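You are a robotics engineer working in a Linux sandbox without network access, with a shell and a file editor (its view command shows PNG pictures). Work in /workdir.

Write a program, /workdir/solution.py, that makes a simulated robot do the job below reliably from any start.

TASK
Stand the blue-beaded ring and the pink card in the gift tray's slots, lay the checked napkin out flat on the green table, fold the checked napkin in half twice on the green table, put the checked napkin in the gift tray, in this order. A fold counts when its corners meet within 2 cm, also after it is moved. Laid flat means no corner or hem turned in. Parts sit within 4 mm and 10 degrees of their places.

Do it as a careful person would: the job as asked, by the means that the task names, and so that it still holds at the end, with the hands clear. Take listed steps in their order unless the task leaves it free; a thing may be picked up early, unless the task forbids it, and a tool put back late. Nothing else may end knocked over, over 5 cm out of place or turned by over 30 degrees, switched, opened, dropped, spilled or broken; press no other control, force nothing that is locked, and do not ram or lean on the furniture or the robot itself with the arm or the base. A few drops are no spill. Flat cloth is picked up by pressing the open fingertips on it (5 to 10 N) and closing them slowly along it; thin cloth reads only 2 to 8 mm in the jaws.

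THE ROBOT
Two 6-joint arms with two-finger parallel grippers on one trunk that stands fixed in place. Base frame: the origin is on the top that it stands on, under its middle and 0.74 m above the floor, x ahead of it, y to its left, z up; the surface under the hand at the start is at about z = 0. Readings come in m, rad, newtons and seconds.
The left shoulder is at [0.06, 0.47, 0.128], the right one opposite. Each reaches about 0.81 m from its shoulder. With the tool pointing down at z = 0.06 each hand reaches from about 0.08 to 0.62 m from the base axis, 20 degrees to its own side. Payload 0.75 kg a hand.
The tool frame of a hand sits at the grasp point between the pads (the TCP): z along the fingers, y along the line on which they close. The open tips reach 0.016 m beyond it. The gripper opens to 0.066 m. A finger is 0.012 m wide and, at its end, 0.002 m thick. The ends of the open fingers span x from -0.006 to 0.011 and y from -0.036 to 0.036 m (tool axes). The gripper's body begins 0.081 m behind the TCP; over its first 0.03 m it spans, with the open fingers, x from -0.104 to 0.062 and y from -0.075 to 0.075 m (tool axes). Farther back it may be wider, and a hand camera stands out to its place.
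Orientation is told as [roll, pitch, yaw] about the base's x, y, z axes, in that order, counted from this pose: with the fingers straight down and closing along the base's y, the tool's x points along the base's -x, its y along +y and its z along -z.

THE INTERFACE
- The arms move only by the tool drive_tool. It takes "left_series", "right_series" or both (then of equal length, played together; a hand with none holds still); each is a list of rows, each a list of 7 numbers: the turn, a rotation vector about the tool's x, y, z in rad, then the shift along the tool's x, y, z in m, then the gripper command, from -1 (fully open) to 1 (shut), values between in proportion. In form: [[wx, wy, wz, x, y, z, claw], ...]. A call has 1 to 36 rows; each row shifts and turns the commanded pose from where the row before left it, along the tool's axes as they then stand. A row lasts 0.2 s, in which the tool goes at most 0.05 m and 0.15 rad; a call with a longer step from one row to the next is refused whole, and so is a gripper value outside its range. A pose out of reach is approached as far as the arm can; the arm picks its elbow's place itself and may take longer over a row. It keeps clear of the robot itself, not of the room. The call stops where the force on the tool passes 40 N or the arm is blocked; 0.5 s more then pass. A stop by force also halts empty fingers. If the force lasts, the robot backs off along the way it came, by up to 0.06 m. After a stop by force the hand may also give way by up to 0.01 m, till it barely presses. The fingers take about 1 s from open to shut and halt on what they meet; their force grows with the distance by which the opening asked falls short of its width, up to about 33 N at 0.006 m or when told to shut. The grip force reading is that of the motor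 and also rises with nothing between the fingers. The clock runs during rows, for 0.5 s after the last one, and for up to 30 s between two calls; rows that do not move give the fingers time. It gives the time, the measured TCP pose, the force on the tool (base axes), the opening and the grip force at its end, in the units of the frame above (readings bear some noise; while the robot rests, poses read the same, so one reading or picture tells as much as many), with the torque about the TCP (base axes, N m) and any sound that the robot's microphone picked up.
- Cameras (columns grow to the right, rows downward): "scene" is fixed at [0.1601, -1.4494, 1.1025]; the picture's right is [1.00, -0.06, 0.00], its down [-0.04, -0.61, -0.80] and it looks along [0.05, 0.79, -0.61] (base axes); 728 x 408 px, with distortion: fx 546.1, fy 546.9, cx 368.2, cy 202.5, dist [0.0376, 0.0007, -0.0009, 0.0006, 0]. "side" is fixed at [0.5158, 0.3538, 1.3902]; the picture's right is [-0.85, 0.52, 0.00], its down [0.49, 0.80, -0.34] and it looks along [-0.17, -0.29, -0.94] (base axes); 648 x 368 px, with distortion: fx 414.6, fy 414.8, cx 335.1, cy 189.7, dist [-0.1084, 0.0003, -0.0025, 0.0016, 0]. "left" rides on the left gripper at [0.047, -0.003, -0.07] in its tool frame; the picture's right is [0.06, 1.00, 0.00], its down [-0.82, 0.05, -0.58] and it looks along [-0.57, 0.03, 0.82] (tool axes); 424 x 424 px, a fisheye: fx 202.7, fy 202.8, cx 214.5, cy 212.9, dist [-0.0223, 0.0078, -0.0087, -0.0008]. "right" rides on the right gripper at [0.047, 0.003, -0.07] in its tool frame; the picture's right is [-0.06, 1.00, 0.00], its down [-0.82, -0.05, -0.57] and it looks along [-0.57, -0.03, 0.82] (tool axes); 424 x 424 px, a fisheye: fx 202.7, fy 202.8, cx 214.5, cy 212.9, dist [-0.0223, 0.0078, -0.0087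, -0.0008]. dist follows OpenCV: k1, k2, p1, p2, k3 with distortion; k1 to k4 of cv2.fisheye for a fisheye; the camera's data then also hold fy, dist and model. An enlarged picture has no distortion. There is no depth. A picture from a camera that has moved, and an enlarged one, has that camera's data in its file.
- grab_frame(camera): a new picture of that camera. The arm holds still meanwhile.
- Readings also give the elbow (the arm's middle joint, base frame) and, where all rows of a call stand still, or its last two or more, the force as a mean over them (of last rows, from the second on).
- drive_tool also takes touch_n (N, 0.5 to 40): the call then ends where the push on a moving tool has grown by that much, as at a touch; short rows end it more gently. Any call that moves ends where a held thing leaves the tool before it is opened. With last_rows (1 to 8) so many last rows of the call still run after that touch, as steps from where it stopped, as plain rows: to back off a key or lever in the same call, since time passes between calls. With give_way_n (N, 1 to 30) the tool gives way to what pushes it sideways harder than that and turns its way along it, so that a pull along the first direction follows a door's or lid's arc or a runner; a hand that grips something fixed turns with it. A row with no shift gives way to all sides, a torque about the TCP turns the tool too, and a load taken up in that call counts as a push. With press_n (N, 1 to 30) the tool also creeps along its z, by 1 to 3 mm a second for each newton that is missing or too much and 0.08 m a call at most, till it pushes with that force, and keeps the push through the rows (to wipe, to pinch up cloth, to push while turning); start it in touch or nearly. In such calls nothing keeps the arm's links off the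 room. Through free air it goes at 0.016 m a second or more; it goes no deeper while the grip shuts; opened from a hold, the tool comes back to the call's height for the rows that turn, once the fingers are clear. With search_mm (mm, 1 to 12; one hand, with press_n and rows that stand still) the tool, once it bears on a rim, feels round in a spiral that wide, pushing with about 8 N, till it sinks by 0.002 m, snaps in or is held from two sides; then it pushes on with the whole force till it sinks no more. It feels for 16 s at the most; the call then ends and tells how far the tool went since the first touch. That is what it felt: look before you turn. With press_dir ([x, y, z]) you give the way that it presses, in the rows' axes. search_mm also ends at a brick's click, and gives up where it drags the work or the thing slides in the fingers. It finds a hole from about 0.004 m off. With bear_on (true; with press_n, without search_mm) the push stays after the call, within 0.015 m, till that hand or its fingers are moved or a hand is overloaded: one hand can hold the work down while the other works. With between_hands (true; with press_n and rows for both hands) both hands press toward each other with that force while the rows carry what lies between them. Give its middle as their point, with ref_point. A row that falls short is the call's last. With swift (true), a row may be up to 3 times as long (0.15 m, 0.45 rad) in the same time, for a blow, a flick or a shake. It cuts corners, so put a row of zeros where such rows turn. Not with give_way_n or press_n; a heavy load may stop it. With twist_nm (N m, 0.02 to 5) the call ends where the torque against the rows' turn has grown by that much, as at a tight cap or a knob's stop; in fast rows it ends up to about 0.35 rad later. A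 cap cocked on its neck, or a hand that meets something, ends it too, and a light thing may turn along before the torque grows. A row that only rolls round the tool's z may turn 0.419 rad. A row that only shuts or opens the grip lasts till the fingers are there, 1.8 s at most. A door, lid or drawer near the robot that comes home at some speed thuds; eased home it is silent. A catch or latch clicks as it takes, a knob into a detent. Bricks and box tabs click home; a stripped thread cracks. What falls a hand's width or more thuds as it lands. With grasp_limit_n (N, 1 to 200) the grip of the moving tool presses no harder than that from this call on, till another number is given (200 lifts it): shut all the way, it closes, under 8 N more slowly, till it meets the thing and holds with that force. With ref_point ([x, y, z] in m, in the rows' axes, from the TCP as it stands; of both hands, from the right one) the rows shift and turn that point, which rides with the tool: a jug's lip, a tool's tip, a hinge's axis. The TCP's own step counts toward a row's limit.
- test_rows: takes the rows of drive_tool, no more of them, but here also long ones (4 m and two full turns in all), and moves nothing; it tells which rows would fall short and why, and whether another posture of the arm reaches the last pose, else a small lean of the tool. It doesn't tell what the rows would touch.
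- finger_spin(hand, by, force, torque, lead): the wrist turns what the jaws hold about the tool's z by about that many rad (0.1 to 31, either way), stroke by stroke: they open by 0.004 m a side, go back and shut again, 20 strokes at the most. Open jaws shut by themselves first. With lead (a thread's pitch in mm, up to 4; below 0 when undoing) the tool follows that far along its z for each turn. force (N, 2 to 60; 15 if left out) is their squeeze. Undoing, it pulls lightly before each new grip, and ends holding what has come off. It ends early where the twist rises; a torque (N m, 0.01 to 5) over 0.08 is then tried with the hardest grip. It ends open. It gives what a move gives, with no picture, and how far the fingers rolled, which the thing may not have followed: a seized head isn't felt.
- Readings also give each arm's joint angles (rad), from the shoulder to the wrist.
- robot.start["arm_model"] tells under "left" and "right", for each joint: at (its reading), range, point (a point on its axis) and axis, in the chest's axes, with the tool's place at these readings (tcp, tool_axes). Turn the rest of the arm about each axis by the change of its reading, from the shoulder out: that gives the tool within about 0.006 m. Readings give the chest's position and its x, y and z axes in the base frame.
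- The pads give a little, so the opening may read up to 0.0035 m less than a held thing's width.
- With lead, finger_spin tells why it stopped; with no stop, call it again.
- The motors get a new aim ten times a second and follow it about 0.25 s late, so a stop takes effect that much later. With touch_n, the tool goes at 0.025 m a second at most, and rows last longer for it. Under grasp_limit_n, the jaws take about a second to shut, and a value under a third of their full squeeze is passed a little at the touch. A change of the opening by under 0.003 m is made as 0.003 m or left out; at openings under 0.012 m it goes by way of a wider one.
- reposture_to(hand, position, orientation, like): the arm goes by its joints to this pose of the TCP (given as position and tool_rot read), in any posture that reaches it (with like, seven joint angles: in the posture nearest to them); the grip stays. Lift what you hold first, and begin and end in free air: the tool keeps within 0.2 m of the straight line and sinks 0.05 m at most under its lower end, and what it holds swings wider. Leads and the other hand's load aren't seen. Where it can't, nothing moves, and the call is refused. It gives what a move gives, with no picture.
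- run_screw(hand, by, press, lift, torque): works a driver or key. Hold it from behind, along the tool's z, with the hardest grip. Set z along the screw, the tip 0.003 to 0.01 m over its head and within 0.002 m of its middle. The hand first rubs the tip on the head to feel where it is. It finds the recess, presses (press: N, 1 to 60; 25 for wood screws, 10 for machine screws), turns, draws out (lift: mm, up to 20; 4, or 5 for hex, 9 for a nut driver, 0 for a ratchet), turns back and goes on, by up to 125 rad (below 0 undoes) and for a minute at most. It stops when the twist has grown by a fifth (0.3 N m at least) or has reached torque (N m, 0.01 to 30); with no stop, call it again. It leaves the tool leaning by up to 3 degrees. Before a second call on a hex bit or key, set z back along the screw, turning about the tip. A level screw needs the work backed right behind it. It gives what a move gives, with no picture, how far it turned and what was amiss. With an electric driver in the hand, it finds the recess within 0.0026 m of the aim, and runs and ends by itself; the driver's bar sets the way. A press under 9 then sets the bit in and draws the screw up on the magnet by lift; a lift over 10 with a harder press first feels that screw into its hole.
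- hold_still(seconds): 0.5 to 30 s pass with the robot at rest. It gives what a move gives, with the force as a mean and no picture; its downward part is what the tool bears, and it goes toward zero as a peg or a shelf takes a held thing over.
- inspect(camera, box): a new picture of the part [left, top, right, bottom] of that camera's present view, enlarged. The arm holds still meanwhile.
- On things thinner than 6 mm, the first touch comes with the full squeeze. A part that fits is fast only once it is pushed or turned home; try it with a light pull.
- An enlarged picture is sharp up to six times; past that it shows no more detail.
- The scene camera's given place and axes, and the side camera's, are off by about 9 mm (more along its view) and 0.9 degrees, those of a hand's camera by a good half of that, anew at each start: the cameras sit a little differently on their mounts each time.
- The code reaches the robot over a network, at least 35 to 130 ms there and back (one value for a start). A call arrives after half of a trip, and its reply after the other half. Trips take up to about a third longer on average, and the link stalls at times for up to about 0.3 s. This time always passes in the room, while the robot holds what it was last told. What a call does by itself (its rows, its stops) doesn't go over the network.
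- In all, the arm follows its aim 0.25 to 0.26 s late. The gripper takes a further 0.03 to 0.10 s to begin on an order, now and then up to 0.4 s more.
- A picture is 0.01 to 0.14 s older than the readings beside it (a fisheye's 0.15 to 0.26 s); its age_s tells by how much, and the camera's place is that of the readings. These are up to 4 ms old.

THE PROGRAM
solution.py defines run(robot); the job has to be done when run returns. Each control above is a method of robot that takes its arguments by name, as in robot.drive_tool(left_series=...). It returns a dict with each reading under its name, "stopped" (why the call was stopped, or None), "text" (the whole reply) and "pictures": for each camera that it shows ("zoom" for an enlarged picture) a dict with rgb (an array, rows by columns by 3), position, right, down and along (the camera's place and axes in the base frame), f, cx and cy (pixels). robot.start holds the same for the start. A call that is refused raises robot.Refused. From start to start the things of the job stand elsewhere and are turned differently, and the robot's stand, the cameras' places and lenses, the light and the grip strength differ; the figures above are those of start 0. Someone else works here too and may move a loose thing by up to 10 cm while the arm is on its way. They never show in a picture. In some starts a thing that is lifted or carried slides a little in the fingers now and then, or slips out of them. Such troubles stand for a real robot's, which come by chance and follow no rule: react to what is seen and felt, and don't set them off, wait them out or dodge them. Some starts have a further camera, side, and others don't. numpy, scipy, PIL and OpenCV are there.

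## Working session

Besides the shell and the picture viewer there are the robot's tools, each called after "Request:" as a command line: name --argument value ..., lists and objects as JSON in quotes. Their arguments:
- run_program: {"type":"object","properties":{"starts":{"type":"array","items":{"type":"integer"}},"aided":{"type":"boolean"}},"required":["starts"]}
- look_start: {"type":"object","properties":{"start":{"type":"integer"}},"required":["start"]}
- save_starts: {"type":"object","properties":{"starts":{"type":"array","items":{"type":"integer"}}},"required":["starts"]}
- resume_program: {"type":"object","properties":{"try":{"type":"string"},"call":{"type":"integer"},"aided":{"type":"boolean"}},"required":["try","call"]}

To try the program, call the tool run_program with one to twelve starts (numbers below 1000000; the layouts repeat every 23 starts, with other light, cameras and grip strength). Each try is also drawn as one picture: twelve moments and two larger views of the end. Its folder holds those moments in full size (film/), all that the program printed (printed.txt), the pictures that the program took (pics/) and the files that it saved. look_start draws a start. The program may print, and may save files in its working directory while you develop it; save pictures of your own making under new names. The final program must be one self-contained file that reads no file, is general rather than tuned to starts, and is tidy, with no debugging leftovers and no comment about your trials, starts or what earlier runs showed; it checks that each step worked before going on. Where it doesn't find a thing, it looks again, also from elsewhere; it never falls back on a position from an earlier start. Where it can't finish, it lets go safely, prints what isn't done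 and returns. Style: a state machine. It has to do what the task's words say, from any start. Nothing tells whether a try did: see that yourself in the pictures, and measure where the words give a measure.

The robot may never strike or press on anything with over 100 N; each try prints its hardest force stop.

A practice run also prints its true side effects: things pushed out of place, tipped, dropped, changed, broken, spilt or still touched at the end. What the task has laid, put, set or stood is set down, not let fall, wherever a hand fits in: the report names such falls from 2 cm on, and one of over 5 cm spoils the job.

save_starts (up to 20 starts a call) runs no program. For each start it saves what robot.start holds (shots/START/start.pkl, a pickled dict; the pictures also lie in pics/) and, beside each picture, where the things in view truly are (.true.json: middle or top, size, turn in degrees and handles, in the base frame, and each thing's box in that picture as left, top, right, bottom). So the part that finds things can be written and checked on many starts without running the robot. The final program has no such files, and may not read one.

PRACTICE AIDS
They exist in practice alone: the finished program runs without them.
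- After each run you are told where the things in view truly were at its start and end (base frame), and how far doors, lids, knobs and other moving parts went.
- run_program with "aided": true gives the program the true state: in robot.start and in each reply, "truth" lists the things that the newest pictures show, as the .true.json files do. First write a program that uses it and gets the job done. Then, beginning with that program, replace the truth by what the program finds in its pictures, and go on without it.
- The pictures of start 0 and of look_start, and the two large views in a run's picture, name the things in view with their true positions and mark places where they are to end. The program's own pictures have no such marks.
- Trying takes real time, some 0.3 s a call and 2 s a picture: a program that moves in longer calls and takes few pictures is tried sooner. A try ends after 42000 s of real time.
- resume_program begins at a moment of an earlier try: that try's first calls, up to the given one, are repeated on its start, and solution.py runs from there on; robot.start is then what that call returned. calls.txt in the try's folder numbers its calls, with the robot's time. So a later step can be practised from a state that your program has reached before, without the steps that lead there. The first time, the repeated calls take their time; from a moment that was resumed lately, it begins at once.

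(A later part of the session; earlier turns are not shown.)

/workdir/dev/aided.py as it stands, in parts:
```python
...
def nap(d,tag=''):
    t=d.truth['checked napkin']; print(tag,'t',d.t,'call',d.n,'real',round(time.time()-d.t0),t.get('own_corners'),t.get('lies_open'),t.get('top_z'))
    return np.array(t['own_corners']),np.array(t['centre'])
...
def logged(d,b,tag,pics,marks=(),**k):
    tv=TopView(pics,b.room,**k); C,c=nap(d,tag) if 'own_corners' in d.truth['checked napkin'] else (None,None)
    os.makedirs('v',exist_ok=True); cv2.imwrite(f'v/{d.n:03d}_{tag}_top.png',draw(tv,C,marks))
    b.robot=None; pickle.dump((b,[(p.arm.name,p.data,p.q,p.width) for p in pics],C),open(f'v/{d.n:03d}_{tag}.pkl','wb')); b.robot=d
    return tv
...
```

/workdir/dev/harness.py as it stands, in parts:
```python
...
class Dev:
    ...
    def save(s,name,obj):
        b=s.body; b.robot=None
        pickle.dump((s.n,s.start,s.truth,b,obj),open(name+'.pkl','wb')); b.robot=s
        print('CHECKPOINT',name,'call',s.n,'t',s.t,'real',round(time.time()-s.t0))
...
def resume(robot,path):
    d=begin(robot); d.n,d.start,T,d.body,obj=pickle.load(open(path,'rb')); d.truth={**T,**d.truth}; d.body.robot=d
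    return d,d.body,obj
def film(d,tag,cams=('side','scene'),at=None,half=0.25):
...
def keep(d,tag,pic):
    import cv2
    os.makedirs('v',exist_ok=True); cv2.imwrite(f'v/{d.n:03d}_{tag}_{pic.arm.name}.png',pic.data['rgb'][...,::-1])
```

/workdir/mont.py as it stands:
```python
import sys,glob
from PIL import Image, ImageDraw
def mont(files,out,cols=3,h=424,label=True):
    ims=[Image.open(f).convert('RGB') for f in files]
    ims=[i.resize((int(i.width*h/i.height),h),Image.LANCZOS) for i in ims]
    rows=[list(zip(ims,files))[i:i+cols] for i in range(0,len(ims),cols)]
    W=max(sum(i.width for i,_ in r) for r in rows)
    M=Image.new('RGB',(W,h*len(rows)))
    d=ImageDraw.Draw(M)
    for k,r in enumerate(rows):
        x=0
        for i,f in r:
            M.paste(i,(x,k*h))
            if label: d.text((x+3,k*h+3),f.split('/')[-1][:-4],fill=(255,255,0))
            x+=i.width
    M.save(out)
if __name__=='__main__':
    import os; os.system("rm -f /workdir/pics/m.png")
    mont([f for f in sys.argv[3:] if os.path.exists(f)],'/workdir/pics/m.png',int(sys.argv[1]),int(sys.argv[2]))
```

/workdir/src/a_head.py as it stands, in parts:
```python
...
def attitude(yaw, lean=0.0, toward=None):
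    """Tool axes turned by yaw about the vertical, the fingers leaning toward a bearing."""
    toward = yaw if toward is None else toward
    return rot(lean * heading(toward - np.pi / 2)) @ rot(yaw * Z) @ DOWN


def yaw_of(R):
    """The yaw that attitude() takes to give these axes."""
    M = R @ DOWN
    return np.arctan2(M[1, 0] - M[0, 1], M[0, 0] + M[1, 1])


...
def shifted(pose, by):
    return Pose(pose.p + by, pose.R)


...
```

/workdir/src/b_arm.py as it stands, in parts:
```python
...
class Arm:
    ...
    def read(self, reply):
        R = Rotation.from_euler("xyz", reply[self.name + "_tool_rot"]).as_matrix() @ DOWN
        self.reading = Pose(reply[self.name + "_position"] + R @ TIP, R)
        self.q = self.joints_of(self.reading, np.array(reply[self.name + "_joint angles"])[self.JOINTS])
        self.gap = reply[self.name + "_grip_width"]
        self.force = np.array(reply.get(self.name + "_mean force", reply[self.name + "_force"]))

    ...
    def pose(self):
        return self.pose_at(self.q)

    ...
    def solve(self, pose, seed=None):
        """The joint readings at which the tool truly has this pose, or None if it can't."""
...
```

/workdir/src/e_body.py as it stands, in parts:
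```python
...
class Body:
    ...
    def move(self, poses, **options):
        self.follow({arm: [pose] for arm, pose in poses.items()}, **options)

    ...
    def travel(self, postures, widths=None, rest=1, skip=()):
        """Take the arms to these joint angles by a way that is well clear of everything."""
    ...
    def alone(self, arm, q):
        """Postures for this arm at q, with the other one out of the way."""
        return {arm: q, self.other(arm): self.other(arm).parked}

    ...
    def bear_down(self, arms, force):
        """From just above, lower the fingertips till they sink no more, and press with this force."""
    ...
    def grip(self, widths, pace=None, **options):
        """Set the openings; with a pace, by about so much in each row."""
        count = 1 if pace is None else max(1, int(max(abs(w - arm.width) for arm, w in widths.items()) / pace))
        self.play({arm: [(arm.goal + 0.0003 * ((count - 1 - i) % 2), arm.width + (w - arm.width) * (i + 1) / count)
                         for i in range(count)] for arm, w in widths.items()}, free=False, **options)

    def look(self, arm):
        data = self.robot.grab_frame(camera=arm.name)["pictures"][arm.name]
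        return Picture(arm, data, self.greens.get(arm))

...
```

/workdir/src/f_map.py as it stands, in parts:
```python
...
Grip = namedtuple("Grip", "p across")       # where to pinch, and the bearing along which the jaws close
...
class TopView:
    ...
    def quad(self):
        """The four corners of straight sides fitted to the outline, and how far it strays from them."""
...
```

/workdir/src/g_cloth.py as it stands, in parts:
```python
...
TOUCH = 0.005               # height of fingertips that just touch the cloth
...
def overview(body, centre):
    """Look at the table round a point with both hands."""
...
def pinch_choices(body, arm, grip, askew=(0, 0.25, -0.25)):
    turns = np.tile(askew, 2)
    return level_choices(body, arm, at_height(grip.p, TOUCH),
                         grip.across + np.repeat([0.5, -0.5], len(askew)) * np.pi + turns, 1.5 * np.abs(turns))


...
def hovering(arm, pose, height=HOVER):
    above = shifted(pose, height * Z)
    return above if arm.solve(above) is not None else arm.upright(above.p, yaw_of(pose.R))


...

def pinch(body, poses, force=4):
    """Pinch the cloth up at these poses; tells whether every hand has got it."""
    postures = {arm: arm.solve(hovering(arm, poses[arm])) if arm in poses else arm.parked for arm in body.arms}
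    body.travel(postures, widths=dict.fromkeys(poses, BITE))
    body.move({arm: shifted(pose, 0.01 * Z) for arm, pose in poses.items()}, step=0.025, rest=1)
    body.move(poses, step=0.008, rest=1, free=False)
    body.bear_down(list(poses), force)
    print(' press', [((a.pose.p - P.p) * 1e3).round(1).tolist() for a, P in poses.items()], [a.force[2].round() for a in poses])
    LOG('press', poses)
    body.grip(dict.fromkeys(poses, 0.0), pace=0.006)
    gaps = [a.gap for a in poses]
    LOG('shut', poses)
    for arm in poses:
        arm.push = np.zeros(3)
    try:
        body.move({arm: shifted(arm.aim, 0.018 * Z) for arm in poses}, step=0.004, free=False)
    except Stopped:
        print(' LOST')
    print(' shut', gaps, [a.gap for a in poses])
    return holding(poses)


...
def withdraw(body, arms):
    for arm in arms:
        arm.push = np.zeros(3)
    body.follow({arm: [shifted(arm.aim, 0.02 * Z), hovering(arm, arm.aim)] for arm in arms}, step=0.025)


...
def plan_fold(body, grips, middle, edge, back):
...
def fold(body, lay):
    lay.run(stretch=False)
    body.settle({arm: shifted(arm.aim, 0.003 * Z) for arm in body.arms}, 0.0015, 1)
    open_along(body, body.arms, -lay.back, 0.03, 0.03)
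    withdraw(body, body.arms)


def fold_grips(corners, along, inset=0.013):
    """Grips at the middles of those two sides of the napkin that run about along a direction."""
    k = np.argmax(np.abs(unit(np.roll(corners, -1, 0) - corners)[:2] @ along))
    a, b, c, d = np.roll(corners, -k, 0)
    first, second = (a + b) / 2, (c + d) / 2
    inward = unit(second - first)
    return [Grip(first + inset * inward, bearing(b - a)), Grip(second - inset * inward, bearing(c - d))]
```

View /workdir/pics/m.png

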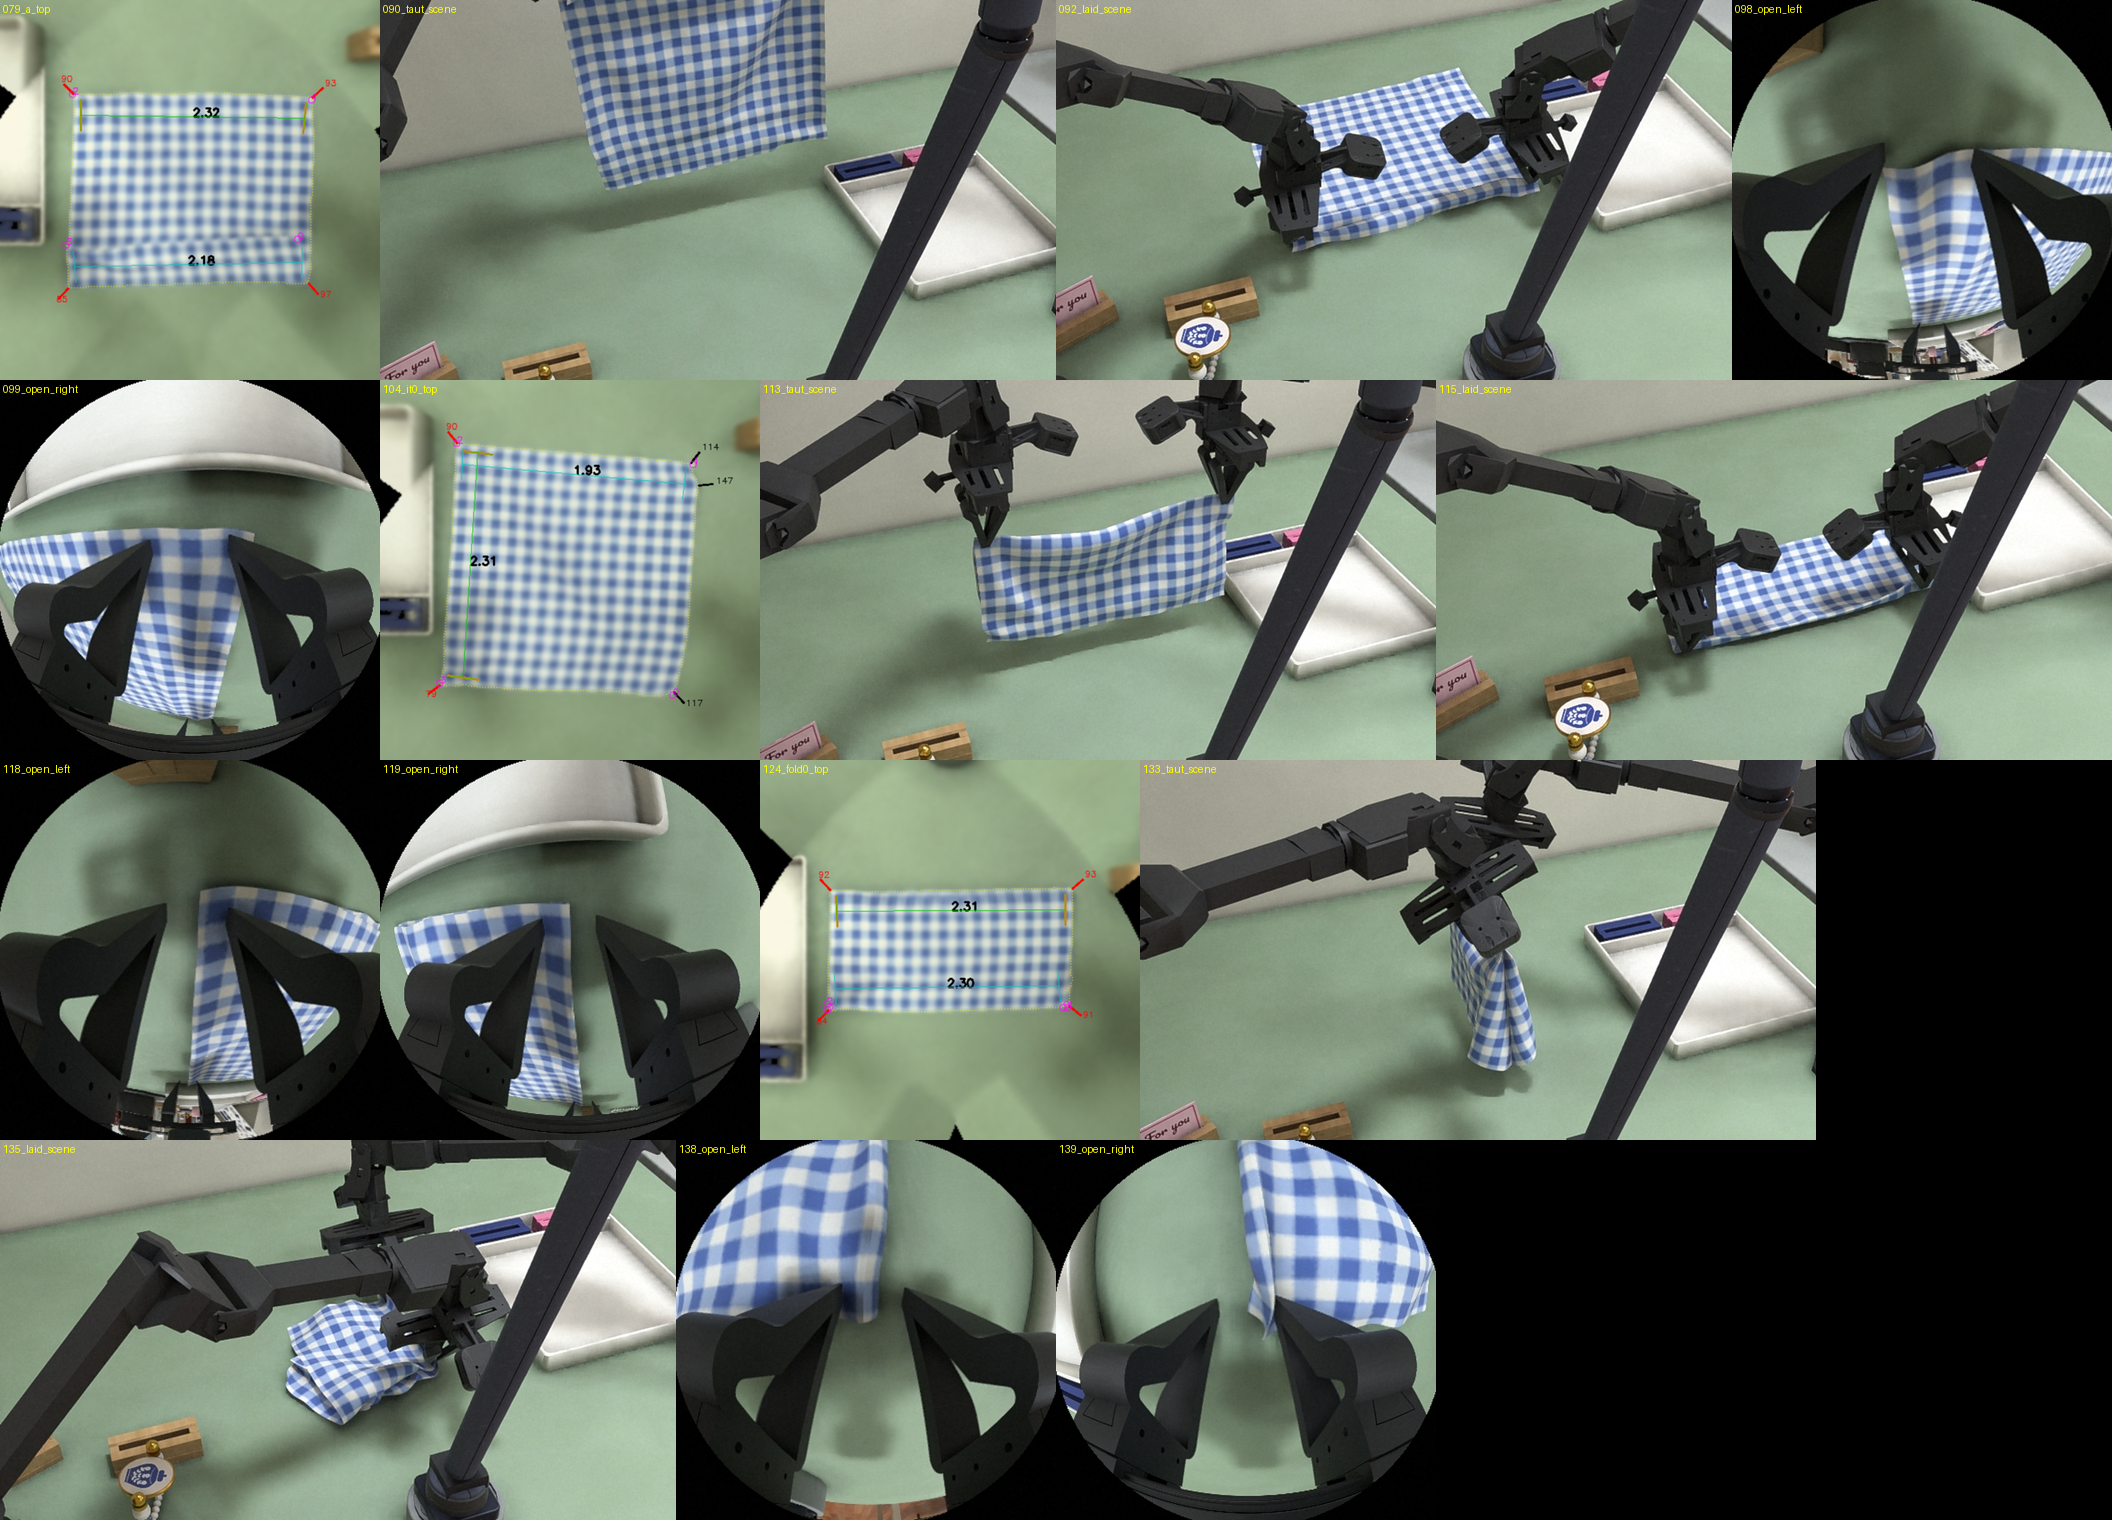

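```bash
cd /workdir; cat > solution.py <<'E'
import sys; sys.path.insert(0,'/workdir/dev')
from aided import *
import g_cloth
def probe(d,b,arm,x,y,across,force,bite,pace):
    ch=pinch_choices(b,arm,Grip(np.array([x,y,0]),across),[0])[0]
    b.travel(b.alone(arm,arm.solve(hovering(arm,ch.pose,0.06))),widths={arm:bite})
    b.move({arm:shifted(ch.pose,0.01*Z)},step=0.025,rest=1)
    b.move({arm:ch.pose},step=0.008,rest=1,free=False)
    b.bear_down([arm],force); z=arm.pose.p[2]; f=arm.force[2]
    b.grip({arm:0.0},pace=pace); g=arm.gap
    arm.push=np.zeros(3)
    try: b.move({arm:shifted(arm.aim,0.018*Z)},step=0.004,free=False)
    except Stopped: print('LOST')
    print('PROBE',arm.name,x,y,across,'force',force,'bite',bite,'pace',pace,'z %.4f f %.1f gap %.4f %.4f'%(z,f,g,arm.gap))
    keep(d,'up',b.look(arm))
    b.move({arm:shifted(ch.pose,0.002*Z)},step=0.01,free=False)
    b.grip({arm:bite},pace=0.015)
    withdraw(b,[arm])
@guarded
def run(robot):
    d,b,q=resume(robot,'/workdir/runs/012_start6/fold0.pkl'); L,R=b.arms
    h=np.pi/2
    probe(d,b,R,0.372,-0.135,h,14,0.044,0.006)
    probe(d,b,L,0.372,0.135,h,1.5,0.044,0.006)
    probe(d,b,R,0.372,-0.045,h,6,0.064,0.004)
    probe(d,b,L,0.362,0.055,0,6,0.044,0.006)
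    probe(d,b,R,0.30,-0.135,h,6,0.044,0.002)
    probe(d,b,L,0.30,0.135,h,22,0.044,0.015)
    logged(d,b,'end',overview(b,np.array([0.31,0,0])))
E
```

```text
(no output)
```

Request:
resume_program --try "012_start6" --call 124 --aided true

```text
start 6: the program ran to its end; ended at 294 s after 68 calls; force stops 0; side effects: none; picture: runs/013_start6/film.png
truly, at the start (base frame, m): blue-beaded ring middle [0.127, 0.292, 0.038], turned 159.0 degrees; pink card middle [0.236, 0.428, 0.038], turned -68.0 degrees; checked napkin middle [0.408, 0.293, 0.024], its own corners [[0.302, 0.297, 0.009], [0.389, 0.221, 0.001], [0.391, 0.221, 0.019], [0.433, 0.418, 0.003]], 19% lying open; green table top [0.33, 0.005, 0.0], turned -90.0 degrees; gift tray top [0.305, -0.33, 0.005], turned -90.0 degrees; card stand middle [0.237, 0.429, 0.013], turned -68.0 degrees; ring block middle [0.21, 0.275, 0.015], turned -90.0 degrees; gift tray middle [0.33, -0.33, 0.016], turned -90.0 degrees
truly, at the end (base frame, m): blue-beaded ring middle [0.127, 0.292, 0.038], turned 159.0 degrees; pink card middle [0.236, 0.428, 0.038], turned -68.0 degrees; checked napkin middle [0.33, 0.008, 0.003], its own corners [[0.424, 0.164, 0.001], [0.409, 0.174, 0.001], [0.4, -0.153, 0.001], [0.39, -0.175, 0.001]], 48% lying open; green table top [0.33, 0.005, 0.0], turned -90.0 degrees; gift tray top [0.305, -0.33, 0.005], turned -90.0 degrees; ring block middle [0.21, 0.275, 0.015], turned -90.0 degrees; gift tray middle [0.33, -0.33, 0.016], turned -90.0 degrees; card stand middle [0.237, 0.429, 0.013], turned -68.0 degrees
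```

```bash
cd /workdir; cat runs/013_start6/out.txt | cut -c1-250; python mont.py 4 400 runs/013_start6/v/*.png
```

```text
PROBE right 0.372 -0.135 1.5707963267948966 force 14 bite 0.044 pace 0.006 z 0.0029 f 21.1 gap 0.0020 0.0019
PROBE left 0.372 0.135 1.5707963267948966 force 1.5 bite 0.044 pace 0.006 z 0.0030 f 6.7 gap 0.0020 0.0019
PROBE right 0.372 -0.045 1.5707963267948966 force 6 bite 0.064 pace 0.004 z 0.0032 f 9.3 gap 0.0092 0.0090
PROBE left 0.362 0.055 0 force 6 bite 0.044 pace 0.006 z 0.0036 f 14.5 gap 0.0046 0.0015
PROBE right 0.3 -0.135 1.5707963267948966 force 6 bite 0.044 pace 0.002 z 0.0033 f 14.3 gap 0.0024 0.0019
PROBE left 0.3 0.135 1.5707963267948966 force 22 bite 0.044 pace 0.015 z 0.0038 f 25.2 gap 0.0109 0.0020
end t 293.8 call 192 real 626 [[0.424, 0.164, 0.001], [0.409, 0.174, 0.001], [0.4, -0.153, 0.001], [0.39, -0.175, 0.001]] 0.48 0.026
```

View /workdir/pics/m.png

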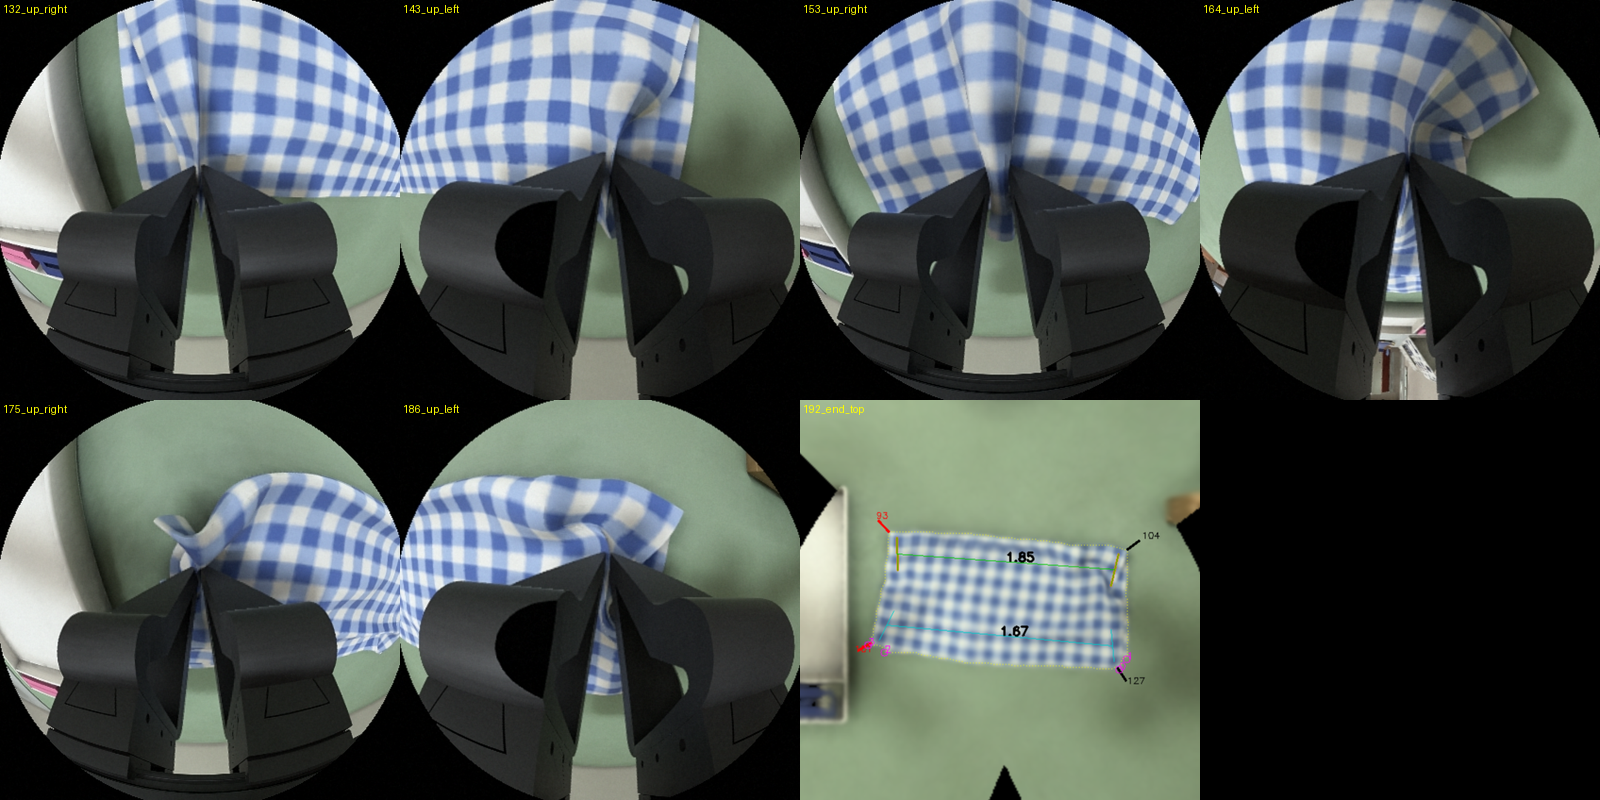

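```bash
cd /workdir; python - <<'E'
s=open('solution.py').read()
i=s.index('    h=np.pi/2')
s=s[:i]+'''    h=np.pi/2
    for k,(y,force,bite,pace) in enumerate(((0.0,6,0.064,0.004),(0.1,6,0.064,0.004),(-0.1,6,0.064,0.012),(0.0,15,0.064,0.012),(0.1,15,0.064,0.004),(-0.1,2,0.064,0.004),(0.0,6,0.055,0.004),(0.1,6,0.064,0.03))):
        if k%3==0 and k:
            tv=logged(d,b,'a',overview(b,np.array([0.31,0,0]))); c=tv.cloth
        x=0.394 if k<3 else np.median([c[np.abs(c[:,1]-y-dy)<0.004][:,0].max() for dy in(-0.03,0,0.03)])
        probe(d,b,L if y>0 else R,x-0.018,y,h,force,bite,pace)
    logged(d,b,'end',overview(b,np.array([0.31,0,0])))
'''
s=s.replace("    keep(d,'up',b.look(arm))\n","    b.move({arm:shifted(arm.aim,0.02*Z)},step=0.01,free=False)\n    keep(d,'up',b.look(arm))\n")
open('solution.py','w').write(s)
E
```

```text
(no output)
```

Request:
resume_program --try "012_start6" --call 124 --aided true

```text
start 6: the program ran to its end; ended at 351 s after 101 calls; force stops 0; side effects: none; picture: runs/014_start6/film.png
truly, at the start (base frame, m): blue-beaded ring middle [0.127, 0.292, 0.038], turned 159.0 degrees; pink card middle [0.236, 0.428, 0.038], turned -68.0 degrees; checked napkin middle [0.408, 0.293, 0.024], its own corners [[0.302, 0.297, 0.009], [0.389, 0.221, 0.001], [0.391, 0.221, 0.019], [0.433, 0.418, 0.003]], 19% lying open; green table top [0.33, 0.005, 0.0], turned -90.0 degrees; gift tray top [0.305, -0.33, 0.005], turned -90.0 degrees; card stand middle [0.237, 0.429, 0.013], turned -68.0 degrees; ring block middle [0.21, 0.275, 0.015], turned -90.0 degrees; gift tray middle [0.33, -0.33, 0.016], turned -90.0 degrees
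truly, at the end (base frame, m): blue-beaded ring middle [0.127, 0.292, 0.038], turned 159.0 degrees; pink card middle [0.236, 0.428, 0.038], turned -68.0 degrees; checked napkin middle [0.356, -0.01, 0.005], its own corners [[0.463, 0.113, 0.001], [0.46, 0.114, 0.001], [0.426, -0.161, 0.001], [0.436, -0.13, 0.002]], 46% lying open; green table top [0.33, 0.005, 0.0], turned -90.0 degrees; gift tray top [0.305, -0.33, 0.005], turned -90.0 degrees; ring block middle [0.21, 0.275, 0.015], turned -90.0 degrees; gift tray middle [0.33, -0.33, 0.016], turned -90.0 degrees; card stand middle [0.237, 0.429, 0.013], turned -68.0 degrees
```

```bash
cd /workdir; cat runs/014_start6/out.txt | cut -c1-250; python mont.py 4 400 runs/014_start6/v/*.png
```

```text
PROBE right 0.376 0.0 1.5707963267948966 force 6 bite 0.064 pace 0.004 z 0.0042 f 13.0 gap 0.0082 0.0024
PROBE left 0.376 0.1 1.5707963267948966 force 6 bite 0.064 pace 0.004 z 0.0031 f 16.0 gap 0.0026 0.0026
PROBE right 0.376 -0.1 1.5707963267948966 force 6 bite 0.064 pace 0.012 z 0.0030 f 13.1 gap 0.0029 0.0027
a t 252.7 call 162 real 396 [[0.425, 0.131, 0.008], [0.424, 0.143, 0.007], [0.409, -0.161, 0.001], [0.411, -0.154, 0.01]] 0.47 0.022
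PROBE right 0.39399999999999996 0.0 1.5707963267948966 force 15 bite 0.064 pace 0.012 z 0.0049 f 18.0 gap 0.0041 0.0031
PROBE left 0.408 0.1 1.5707963267948966 force 15 bite 0.064 pace 0.004 z 0.0029 f 15.3 gap 0.0082 0.0024
PROBE right 0.39199999999999996 -0.1 1.5707963267948966 force 2 bite 0.064 pace 0.004 z 0.0034 f 6.4 gap 0.0027 0.0027
a t 311.1 call 199 real 874 [[0.441, 0.133, 0.003], [0.442, 0.127, 0.004], [0.425, -0.147, 0.001], [0.428, -0.119, 0.009]] 0.46 0.03
PROBE right 0.408 0.0 1.5707963267948966 force 6 bite 0.055 pace 0.004 z 0.0048 f 14.1 gap 0.0087 0.0080
PROBE left 0.422 0.1 1.5707963267948966 force 6 bite 0.064 pace 0.03 z 0.0029 f 13.2 gap 0.0048 0.0026
end t 351.1 call 225 real 1172 [[0.463, 0.113, 0.001], [0.46, 0.114, 0.001], [0.426, -0.161, 0.001], [0.436, -0.13, 0.002]] 0.46 0.031
```

View /workdir/pics/m.png

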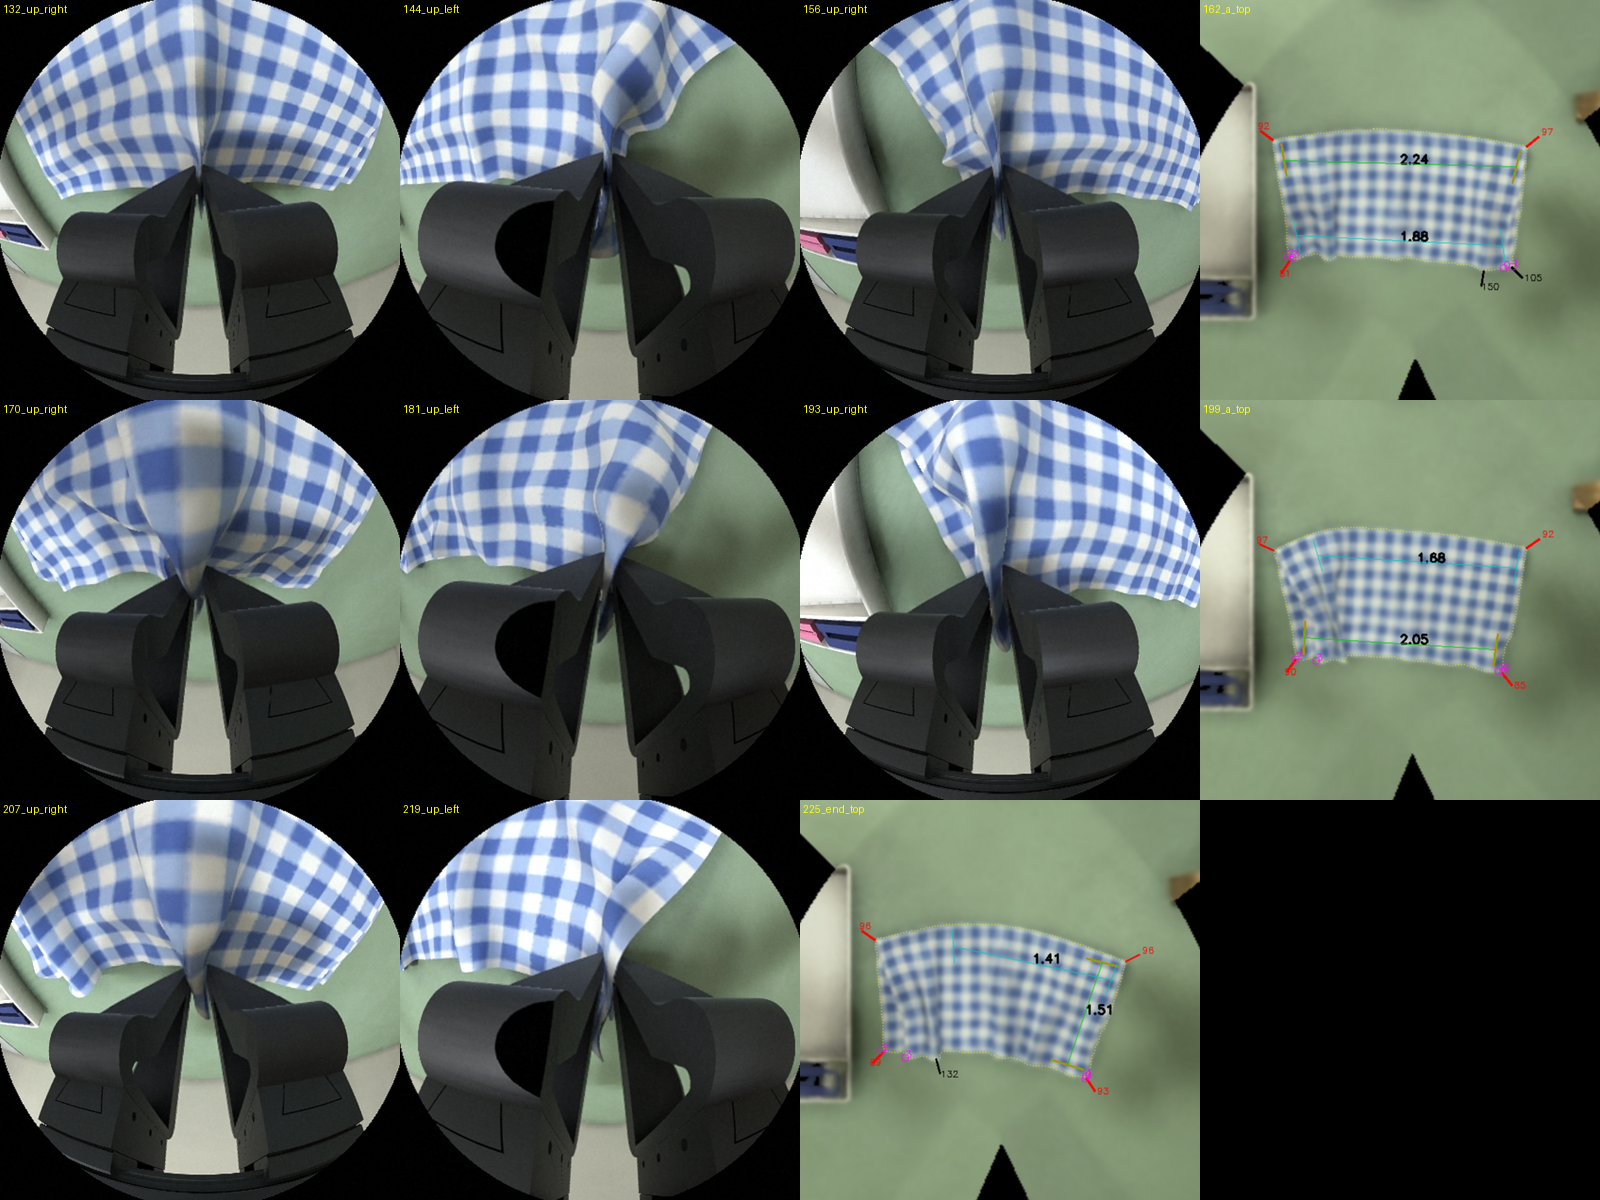

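```bash
cd /workdir; sed -i 's/^def pinch(body, poses, force=4):/def pinch(body, poses, bite=BITE, force=4):/; s/widths=dict.fromkeys(poses, BITE))/widths=dict.fromkeys(poses, bite))/' src/g_cloth.py
cat > solution.py <<'E'
import sys; sys.path.insert(0,'/workdir/dev')
from aided import *
import g_cloth
@guarded
def run(robot):
    d,b,q=resume(robot,'/workdir/runs/012_start6/fold0.pkl'); L,R=b.arms
    def log(tag,arms):
        if tag in('open','shut'):
            for a in arms: keep(d,tag,b.look(a))
        if tag in('taut','laid'): film(d,tag,cams=('scene','side'),at=[0.31,0,0.1 if tag=='taut' else 0.03],half=0.18); nap(d,tag)
    g_cloth.LOG=log
    lay=plan_fold(b,fold_grips(q[0],Y,0.016),q[0].mean(0),np.array([0.305,-0.02,0]),Y)
    if not pinch(b,lay.poses,0.065): return
    fold(b,lay)
    tv=logged(d,b,f'fold1',overview(b,np.array([0.31,0,0]))); print('area',tv.area,tv.quad())
    film(d,'end',cams=('scene','side'),at=[0.31,0.03,0.0],half=0.15)
    d.save('fold1',tv.quad())
E
```

```text
(no output)
```

Request:
resume_program --try "012_start6" --call 124 --aided true

```text
start 6: the program ran to its end; ended at 235 s after 26 calls; force stops 0; side effects: none; picture: runs/015_start6/film.png
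truly, at the start (base frame, m): blue-beaded ring middle [0.127, 0.292, 0.038], turned 159.0 degrees; pink card middle [0.236, 0.428, 0.038], turned -68.0 degrees; checked napkin middle [0.408, 0.293, 0.024], its own corners [[0.302, 0.297, 0.009], [0.389, 0.221, 0.001], [0.391, 0.221, 0.019], [0.433, 0.418, 0.003]], 19% lying open; green table top [0.33, 0.005, 0.0], turned -90.0 degrees; gift tray top [0.305, -0.33, 0.005], turned -90.0 degrees; card stand middle [0.237, 0.429, 0.013], turned -68.0 degrees; ring block middle [0.21, 0.275, 0.015], turned -90.0 degrees; gift tray middle [0.33, -0.33, 0.016], turned -90.0 degrees
truly, at the end (base frame, m): blue-beaded ring middle [0.127, 0.292, 0.038], turned 159.0 degrees; pink card middle [0.236, 0.428, 0.038], turned -68.0 degrees; checked napkin middle [0.283, 0.05, 0.011], its own corners [[0.383, 0.099, 0.004], [0.253, 0.176, 0.009], [0.304, 0.129, 0.001], [0.372, 0.106, 0.001]], 29% lying open; green table top [0.33, 0.005, 0.0], turned -90.0 degrees; gift tray top [0.305, -0.33, 0.005], turned -90.0 degrees; ring block middle [0.21, 0.275, 0.015], turned -90.0 degrees; gift tray middle [0.33, -0.33, 0.016], turned -90.0 degrees; card stand middle [0.237, 0.429, 0.013], turned -68.0 degrees
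```

```bash
cd /workdir; cat runs/015_start6/out.txt | cut -c1-250; python mont.py 4 400 runs/015_start6/v/*.png
```

```text
 press [[-1.4, -0.2, 0.3], [-1.0, 0.9, -1.8]] [np.float64(12.0), np.float64(15.0)]
 shut [0.0031, 0.0095] [0.0026, 0.0095]
taut t 214.3 call 136 real 222 [[0.385, 0.084, 0.079], [0.271, 0.095, 0.001], [0.298, 0.038, 0.001], [0.379, 0.035, 0.05]] 0.11 0.227
laid t 220.2 call 139 real 312 [[0.369, 0.115, 0.001], [0.255, 0.176, 0.005], [0.303, 0.129, 0.001], [0.37, 0.109, 0.001]] 0.27 0.032
fold1 t 233.2 call 148 real 389 [[0.383, 0.099, 0.004], [0.253, 0.176, 0.009], [0.304, 0.129, 0.001], [0.372, 0.106, 0.001]] 0.29 0.037
area 0.034124 (array([[ 0.1602,  0.2001,  0.002 ],
       [ 0.2177, -0.0447,  0.002 ],
       [ 0.3894, -0.0448,  0.002 ],
       [ 0.3836,  0.0881,  0.002 ]]), np.float64(0.0530837782955351))
CHECKPOINT fold1 call 150 t 233.2 real 396
```

View /workdir/pics/m.png

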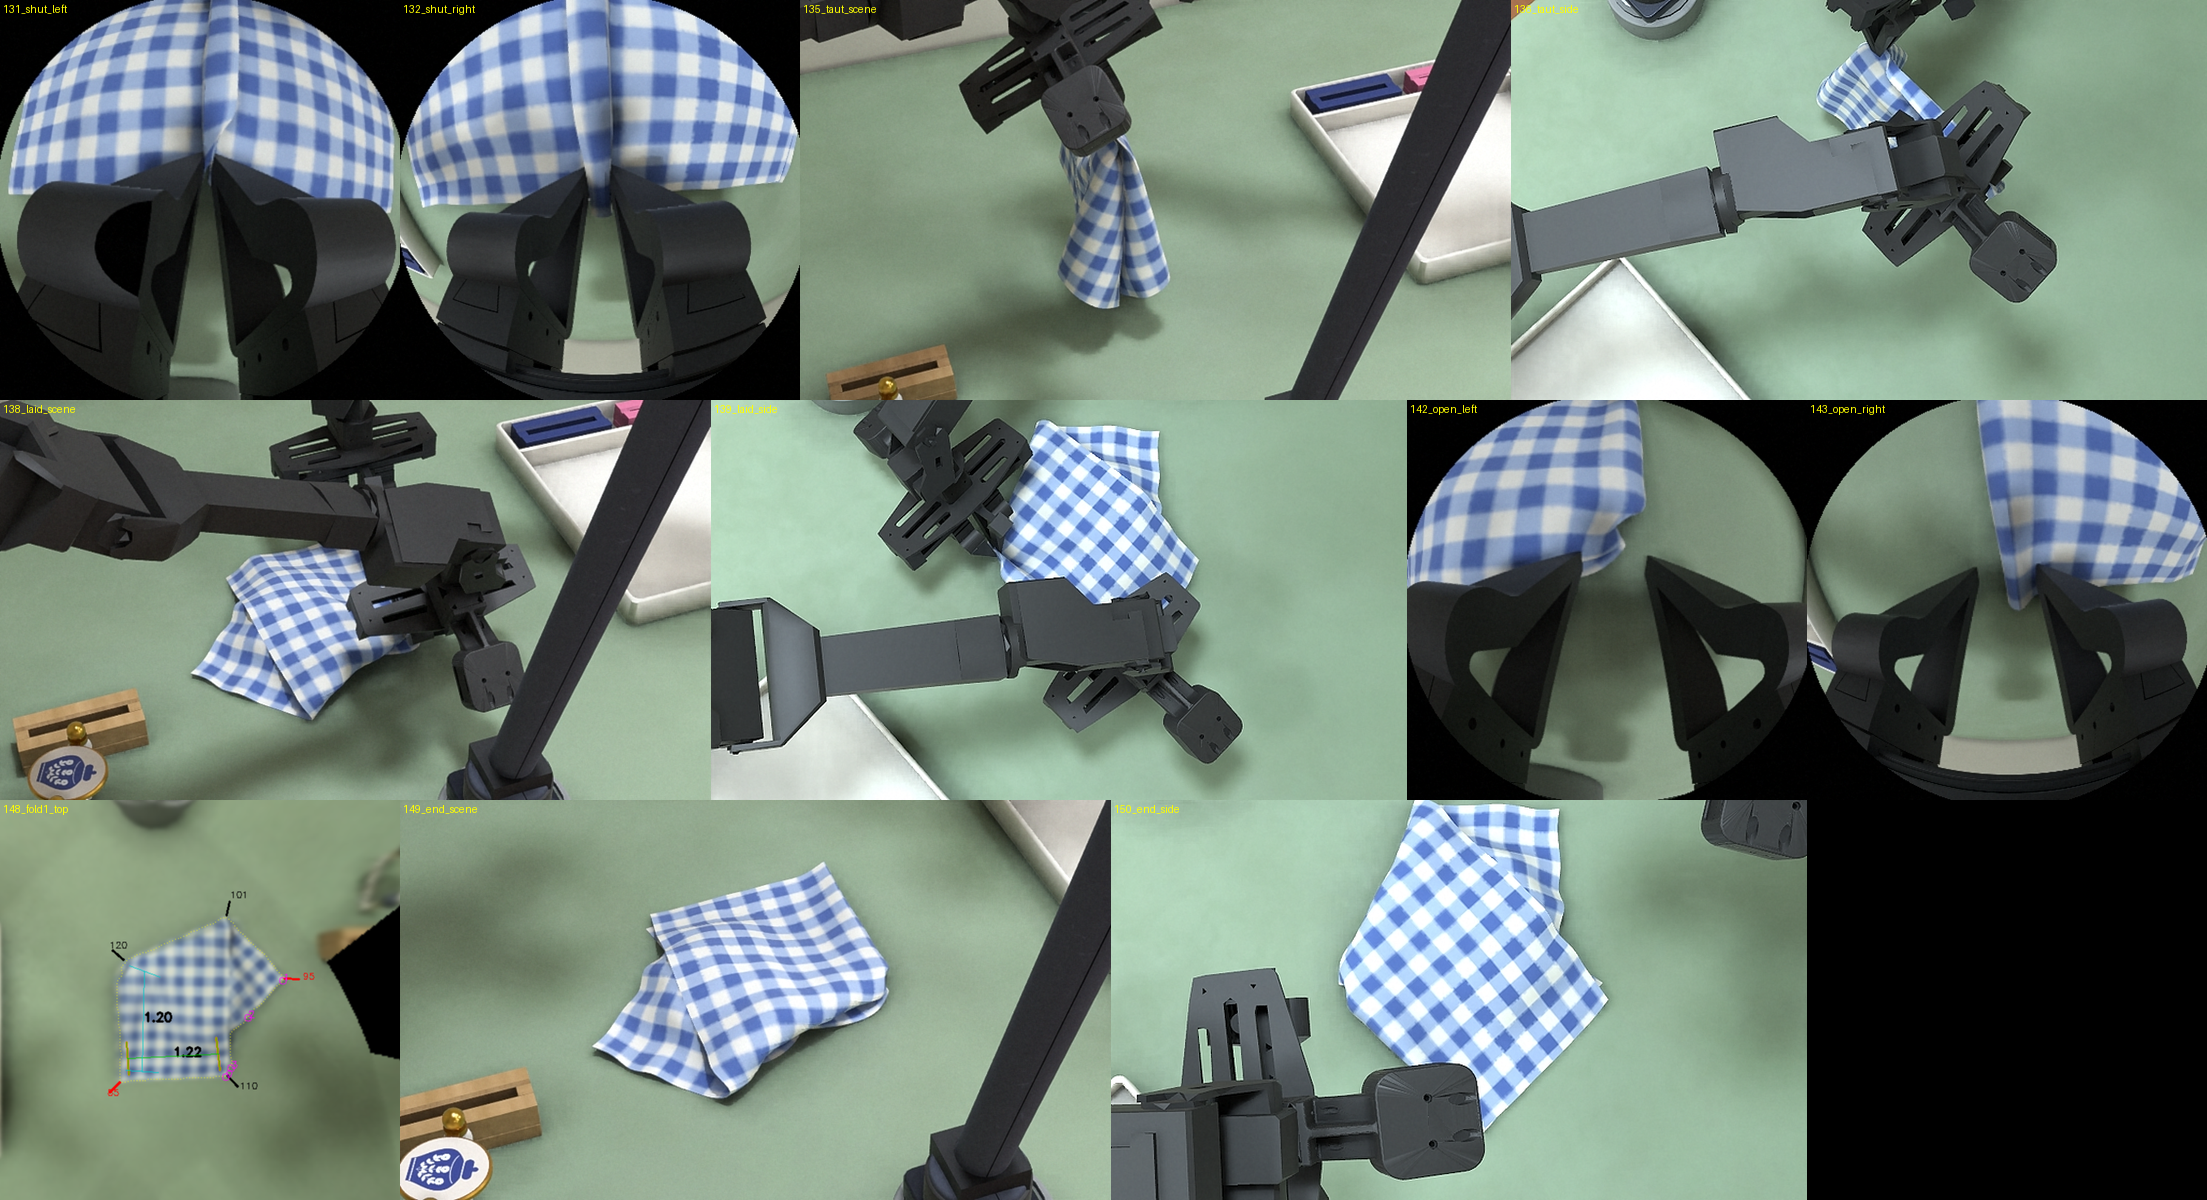

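```bash
cd /workdir; cat > dev/two.py <<'E'
from aided import *
def layers(d,b,arm,tag):
    p=b.look(arm); C=np.array(d.truth['checked napkin']['own_corners'])*1e3
    print('  %-6s gap %.4f z %.4f f %4.1f T %s %s len %d | L %s %s len %d'%(tag,arm.gap,arm.pose.p[2],arm.force[2],C[0].astype(int),C[3].astype(int),C[0,1]-C[3,1],C[1].astype(int),C[2].astype(int),C[1,1]-C[2,1]))
    return p
def down(b,arm,pose,bite,force):
    b.travel(b.alone(arm,arm.solve(hovering(arm,pose,0.06))),widths={arm:bite})
    b.move({arm:shifted(pose,0.01*Z)},step=0.025,rest=1)
    b.move({arm:pose},step=0.008,rest=1,free=False)
    b.bear_down([arm],force)
def lift(d,b,arm,hs=(0.004,0.014,0.06)):
    arm.push=np.zeros(3)
    for h in hs:
        try: b.move({arm:shifted(arm.aim,h*Z)},step=0.004 if h<0.02 else 0.015,free=False)
        except Stopped: print('LOST')
        p=layers(d,b,arm,'up')
    keep(d,'up',p)
E
cat > solution.py <<'E'
import sys; sys.path.insert(0,'/workdir/dev')
from two import *
@guarded
def run(robot):
    d,b,q=resume(robot,'/workdir/runs/012_start6/fold0.pkl'); L,R=b.arms
    pose=Pose(np.array([0.372,0.004,TOUCH]),attitude(np.pi if 0 else 0.0))
    pose=pinch_choices(b,R,Grip(pose.p,np.pi/2),[0])[0].pose; print(pose.R[:,2],yaw_of(pose.R))
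    down(b,R,pose,0.065,4); layers(d,b,R,'down')
    for w in (0.05,0.035,0.02,0.01,0.0):
        b.grip({R:w},pace=0.005); keep(d,'w',layers(d,b,R,str(w)))
    lift(d,b,R)
    film(d,'up',cams=('scene','side'),at=[0.33,0,0.03],half=0.15)
E
```

```text
(no output)
```

Request:
resume_program --try "012_start6" --call 124 --aided true

```text
start 6: the program ran to its end; ended at 215 s after 24 calls; force stops 0; side effects: gift napkin is still touched; picture: runs/016_start6/film.png
truly, at the start (base frame, m): blue-beaded ring middle [0.127, 0.292, 0.038], turned 159.0 degrees; pink card middle [0.236, 0.428, 0.038], turned -68.0 degrees; checked napkin middle [0.408, 0.293, 0.024], its own corners [[0.302, 0.297, 0.009], [0.389, 0.221, 0.001], [0.391, 0.221, 0.019], [0.433, 0.418, 0.003]], 19% lying open; green table top [0.33, 0.005, 0.0], turned -90.0 degrees; gift tray top [0.305, -0.33, 0.005], turned -90.0 degrees; card stand middle [0.237, 0.429, 0.013], turned -68.0 degrees; ring block middle [0.21, 0.275, 0.015], turned -90.0 degrees; gift tray middle [0.33, -0.33, 0.016], turned -90.0 degrees
truly, at the end (base frame, m): blue-beaded ring middle [0.127, 0.292, 0.038], turned 159.0 degrees; pink card middle [0.236, 0.428, 0.038], turned -68.0 degrees; checked napkin middle [0.328, -0.003, 0.014], its own corners [[0.434, 0.088, 0.001], [0.407, 0.143, 0.006], [0.405, -0.149, 0.001], [0.432, -0.119, 0.001]], 45% lying open; green table top [0.33, 0.005, 0.0], turned -90.0 degrees; gift tray top [0.305, -0.33, 0.005], turned -90.0 degrees; card stand middle [0.237, 0.429, 0.013], turned -68.0 degrees; ring block middle [0.21, 0.275, 0.015], turned -90.0 degrees; gift tray middle [0.33, -0.33, 0.016], turned -90.0 degrees
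```

```bash
cd /workdir; cat runs/016_start6/out.txt | cut -c1-250; python mont.py 4 400 runs/016_start6/v/*.png
```

```text
[ 0.1494  0.     -0.9888] 0.0
  down   gap 0.0648 z 0.0041 f  7.5 T [390 161   4] [ 394 -172    4] len 333 | L [391 168   1] [ 387 -173    1] len 341
  0.05   gap 0.0495 z 0.0040 f 10.8 T [397 151   4] [ 401 -161    4] len 312 | L [398 158   1] [ 395 -162    1] len 320
  0.035  gap 0.0348 z 0.0041 f  6.4 T [401 144   4] [ 406 -155    4] len 299 | L [402 151   1] [ 399 -157    1] len 308
  0.02   gap 0.0199 z 0.0043 f  9.8 T [406 136   4] [ 411 -147    5] len 283 | L [407 143   1] [ 405 -149    1] len 292
  0.01   gap 0.0122 z 0.0043 f  9.7 T [410 131   3] [ 411 -147    5] len 278 | L [407 143   1] [ 405 -149    1] len 292
  0.0    gap 0.0100 z 0.0043 f 10.1 T [411 130   3] [ 411 -147    5] len 277 | L [407 143   1] [ 405 -149    1] len 292
  up     gap 0.0099 z 0.0065 f -1.9 T [411 129   3] [ 411 -148    4] len 277 | L [407 143   1] [ 405 -149    1] len 292
  up     gap 0.0099 z 0.0154 f -3.8 T [412 129   3] [ 411 -148    4] len 277 | L [407 143   1] [ 405 -149    1] len 292
  up     gap 0.0099 z 0.0750 f -5.0 T [434  88   1] [ 432 -119    1] len 207 | L [407 143   6] [ 405 -149    1] len 292
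```

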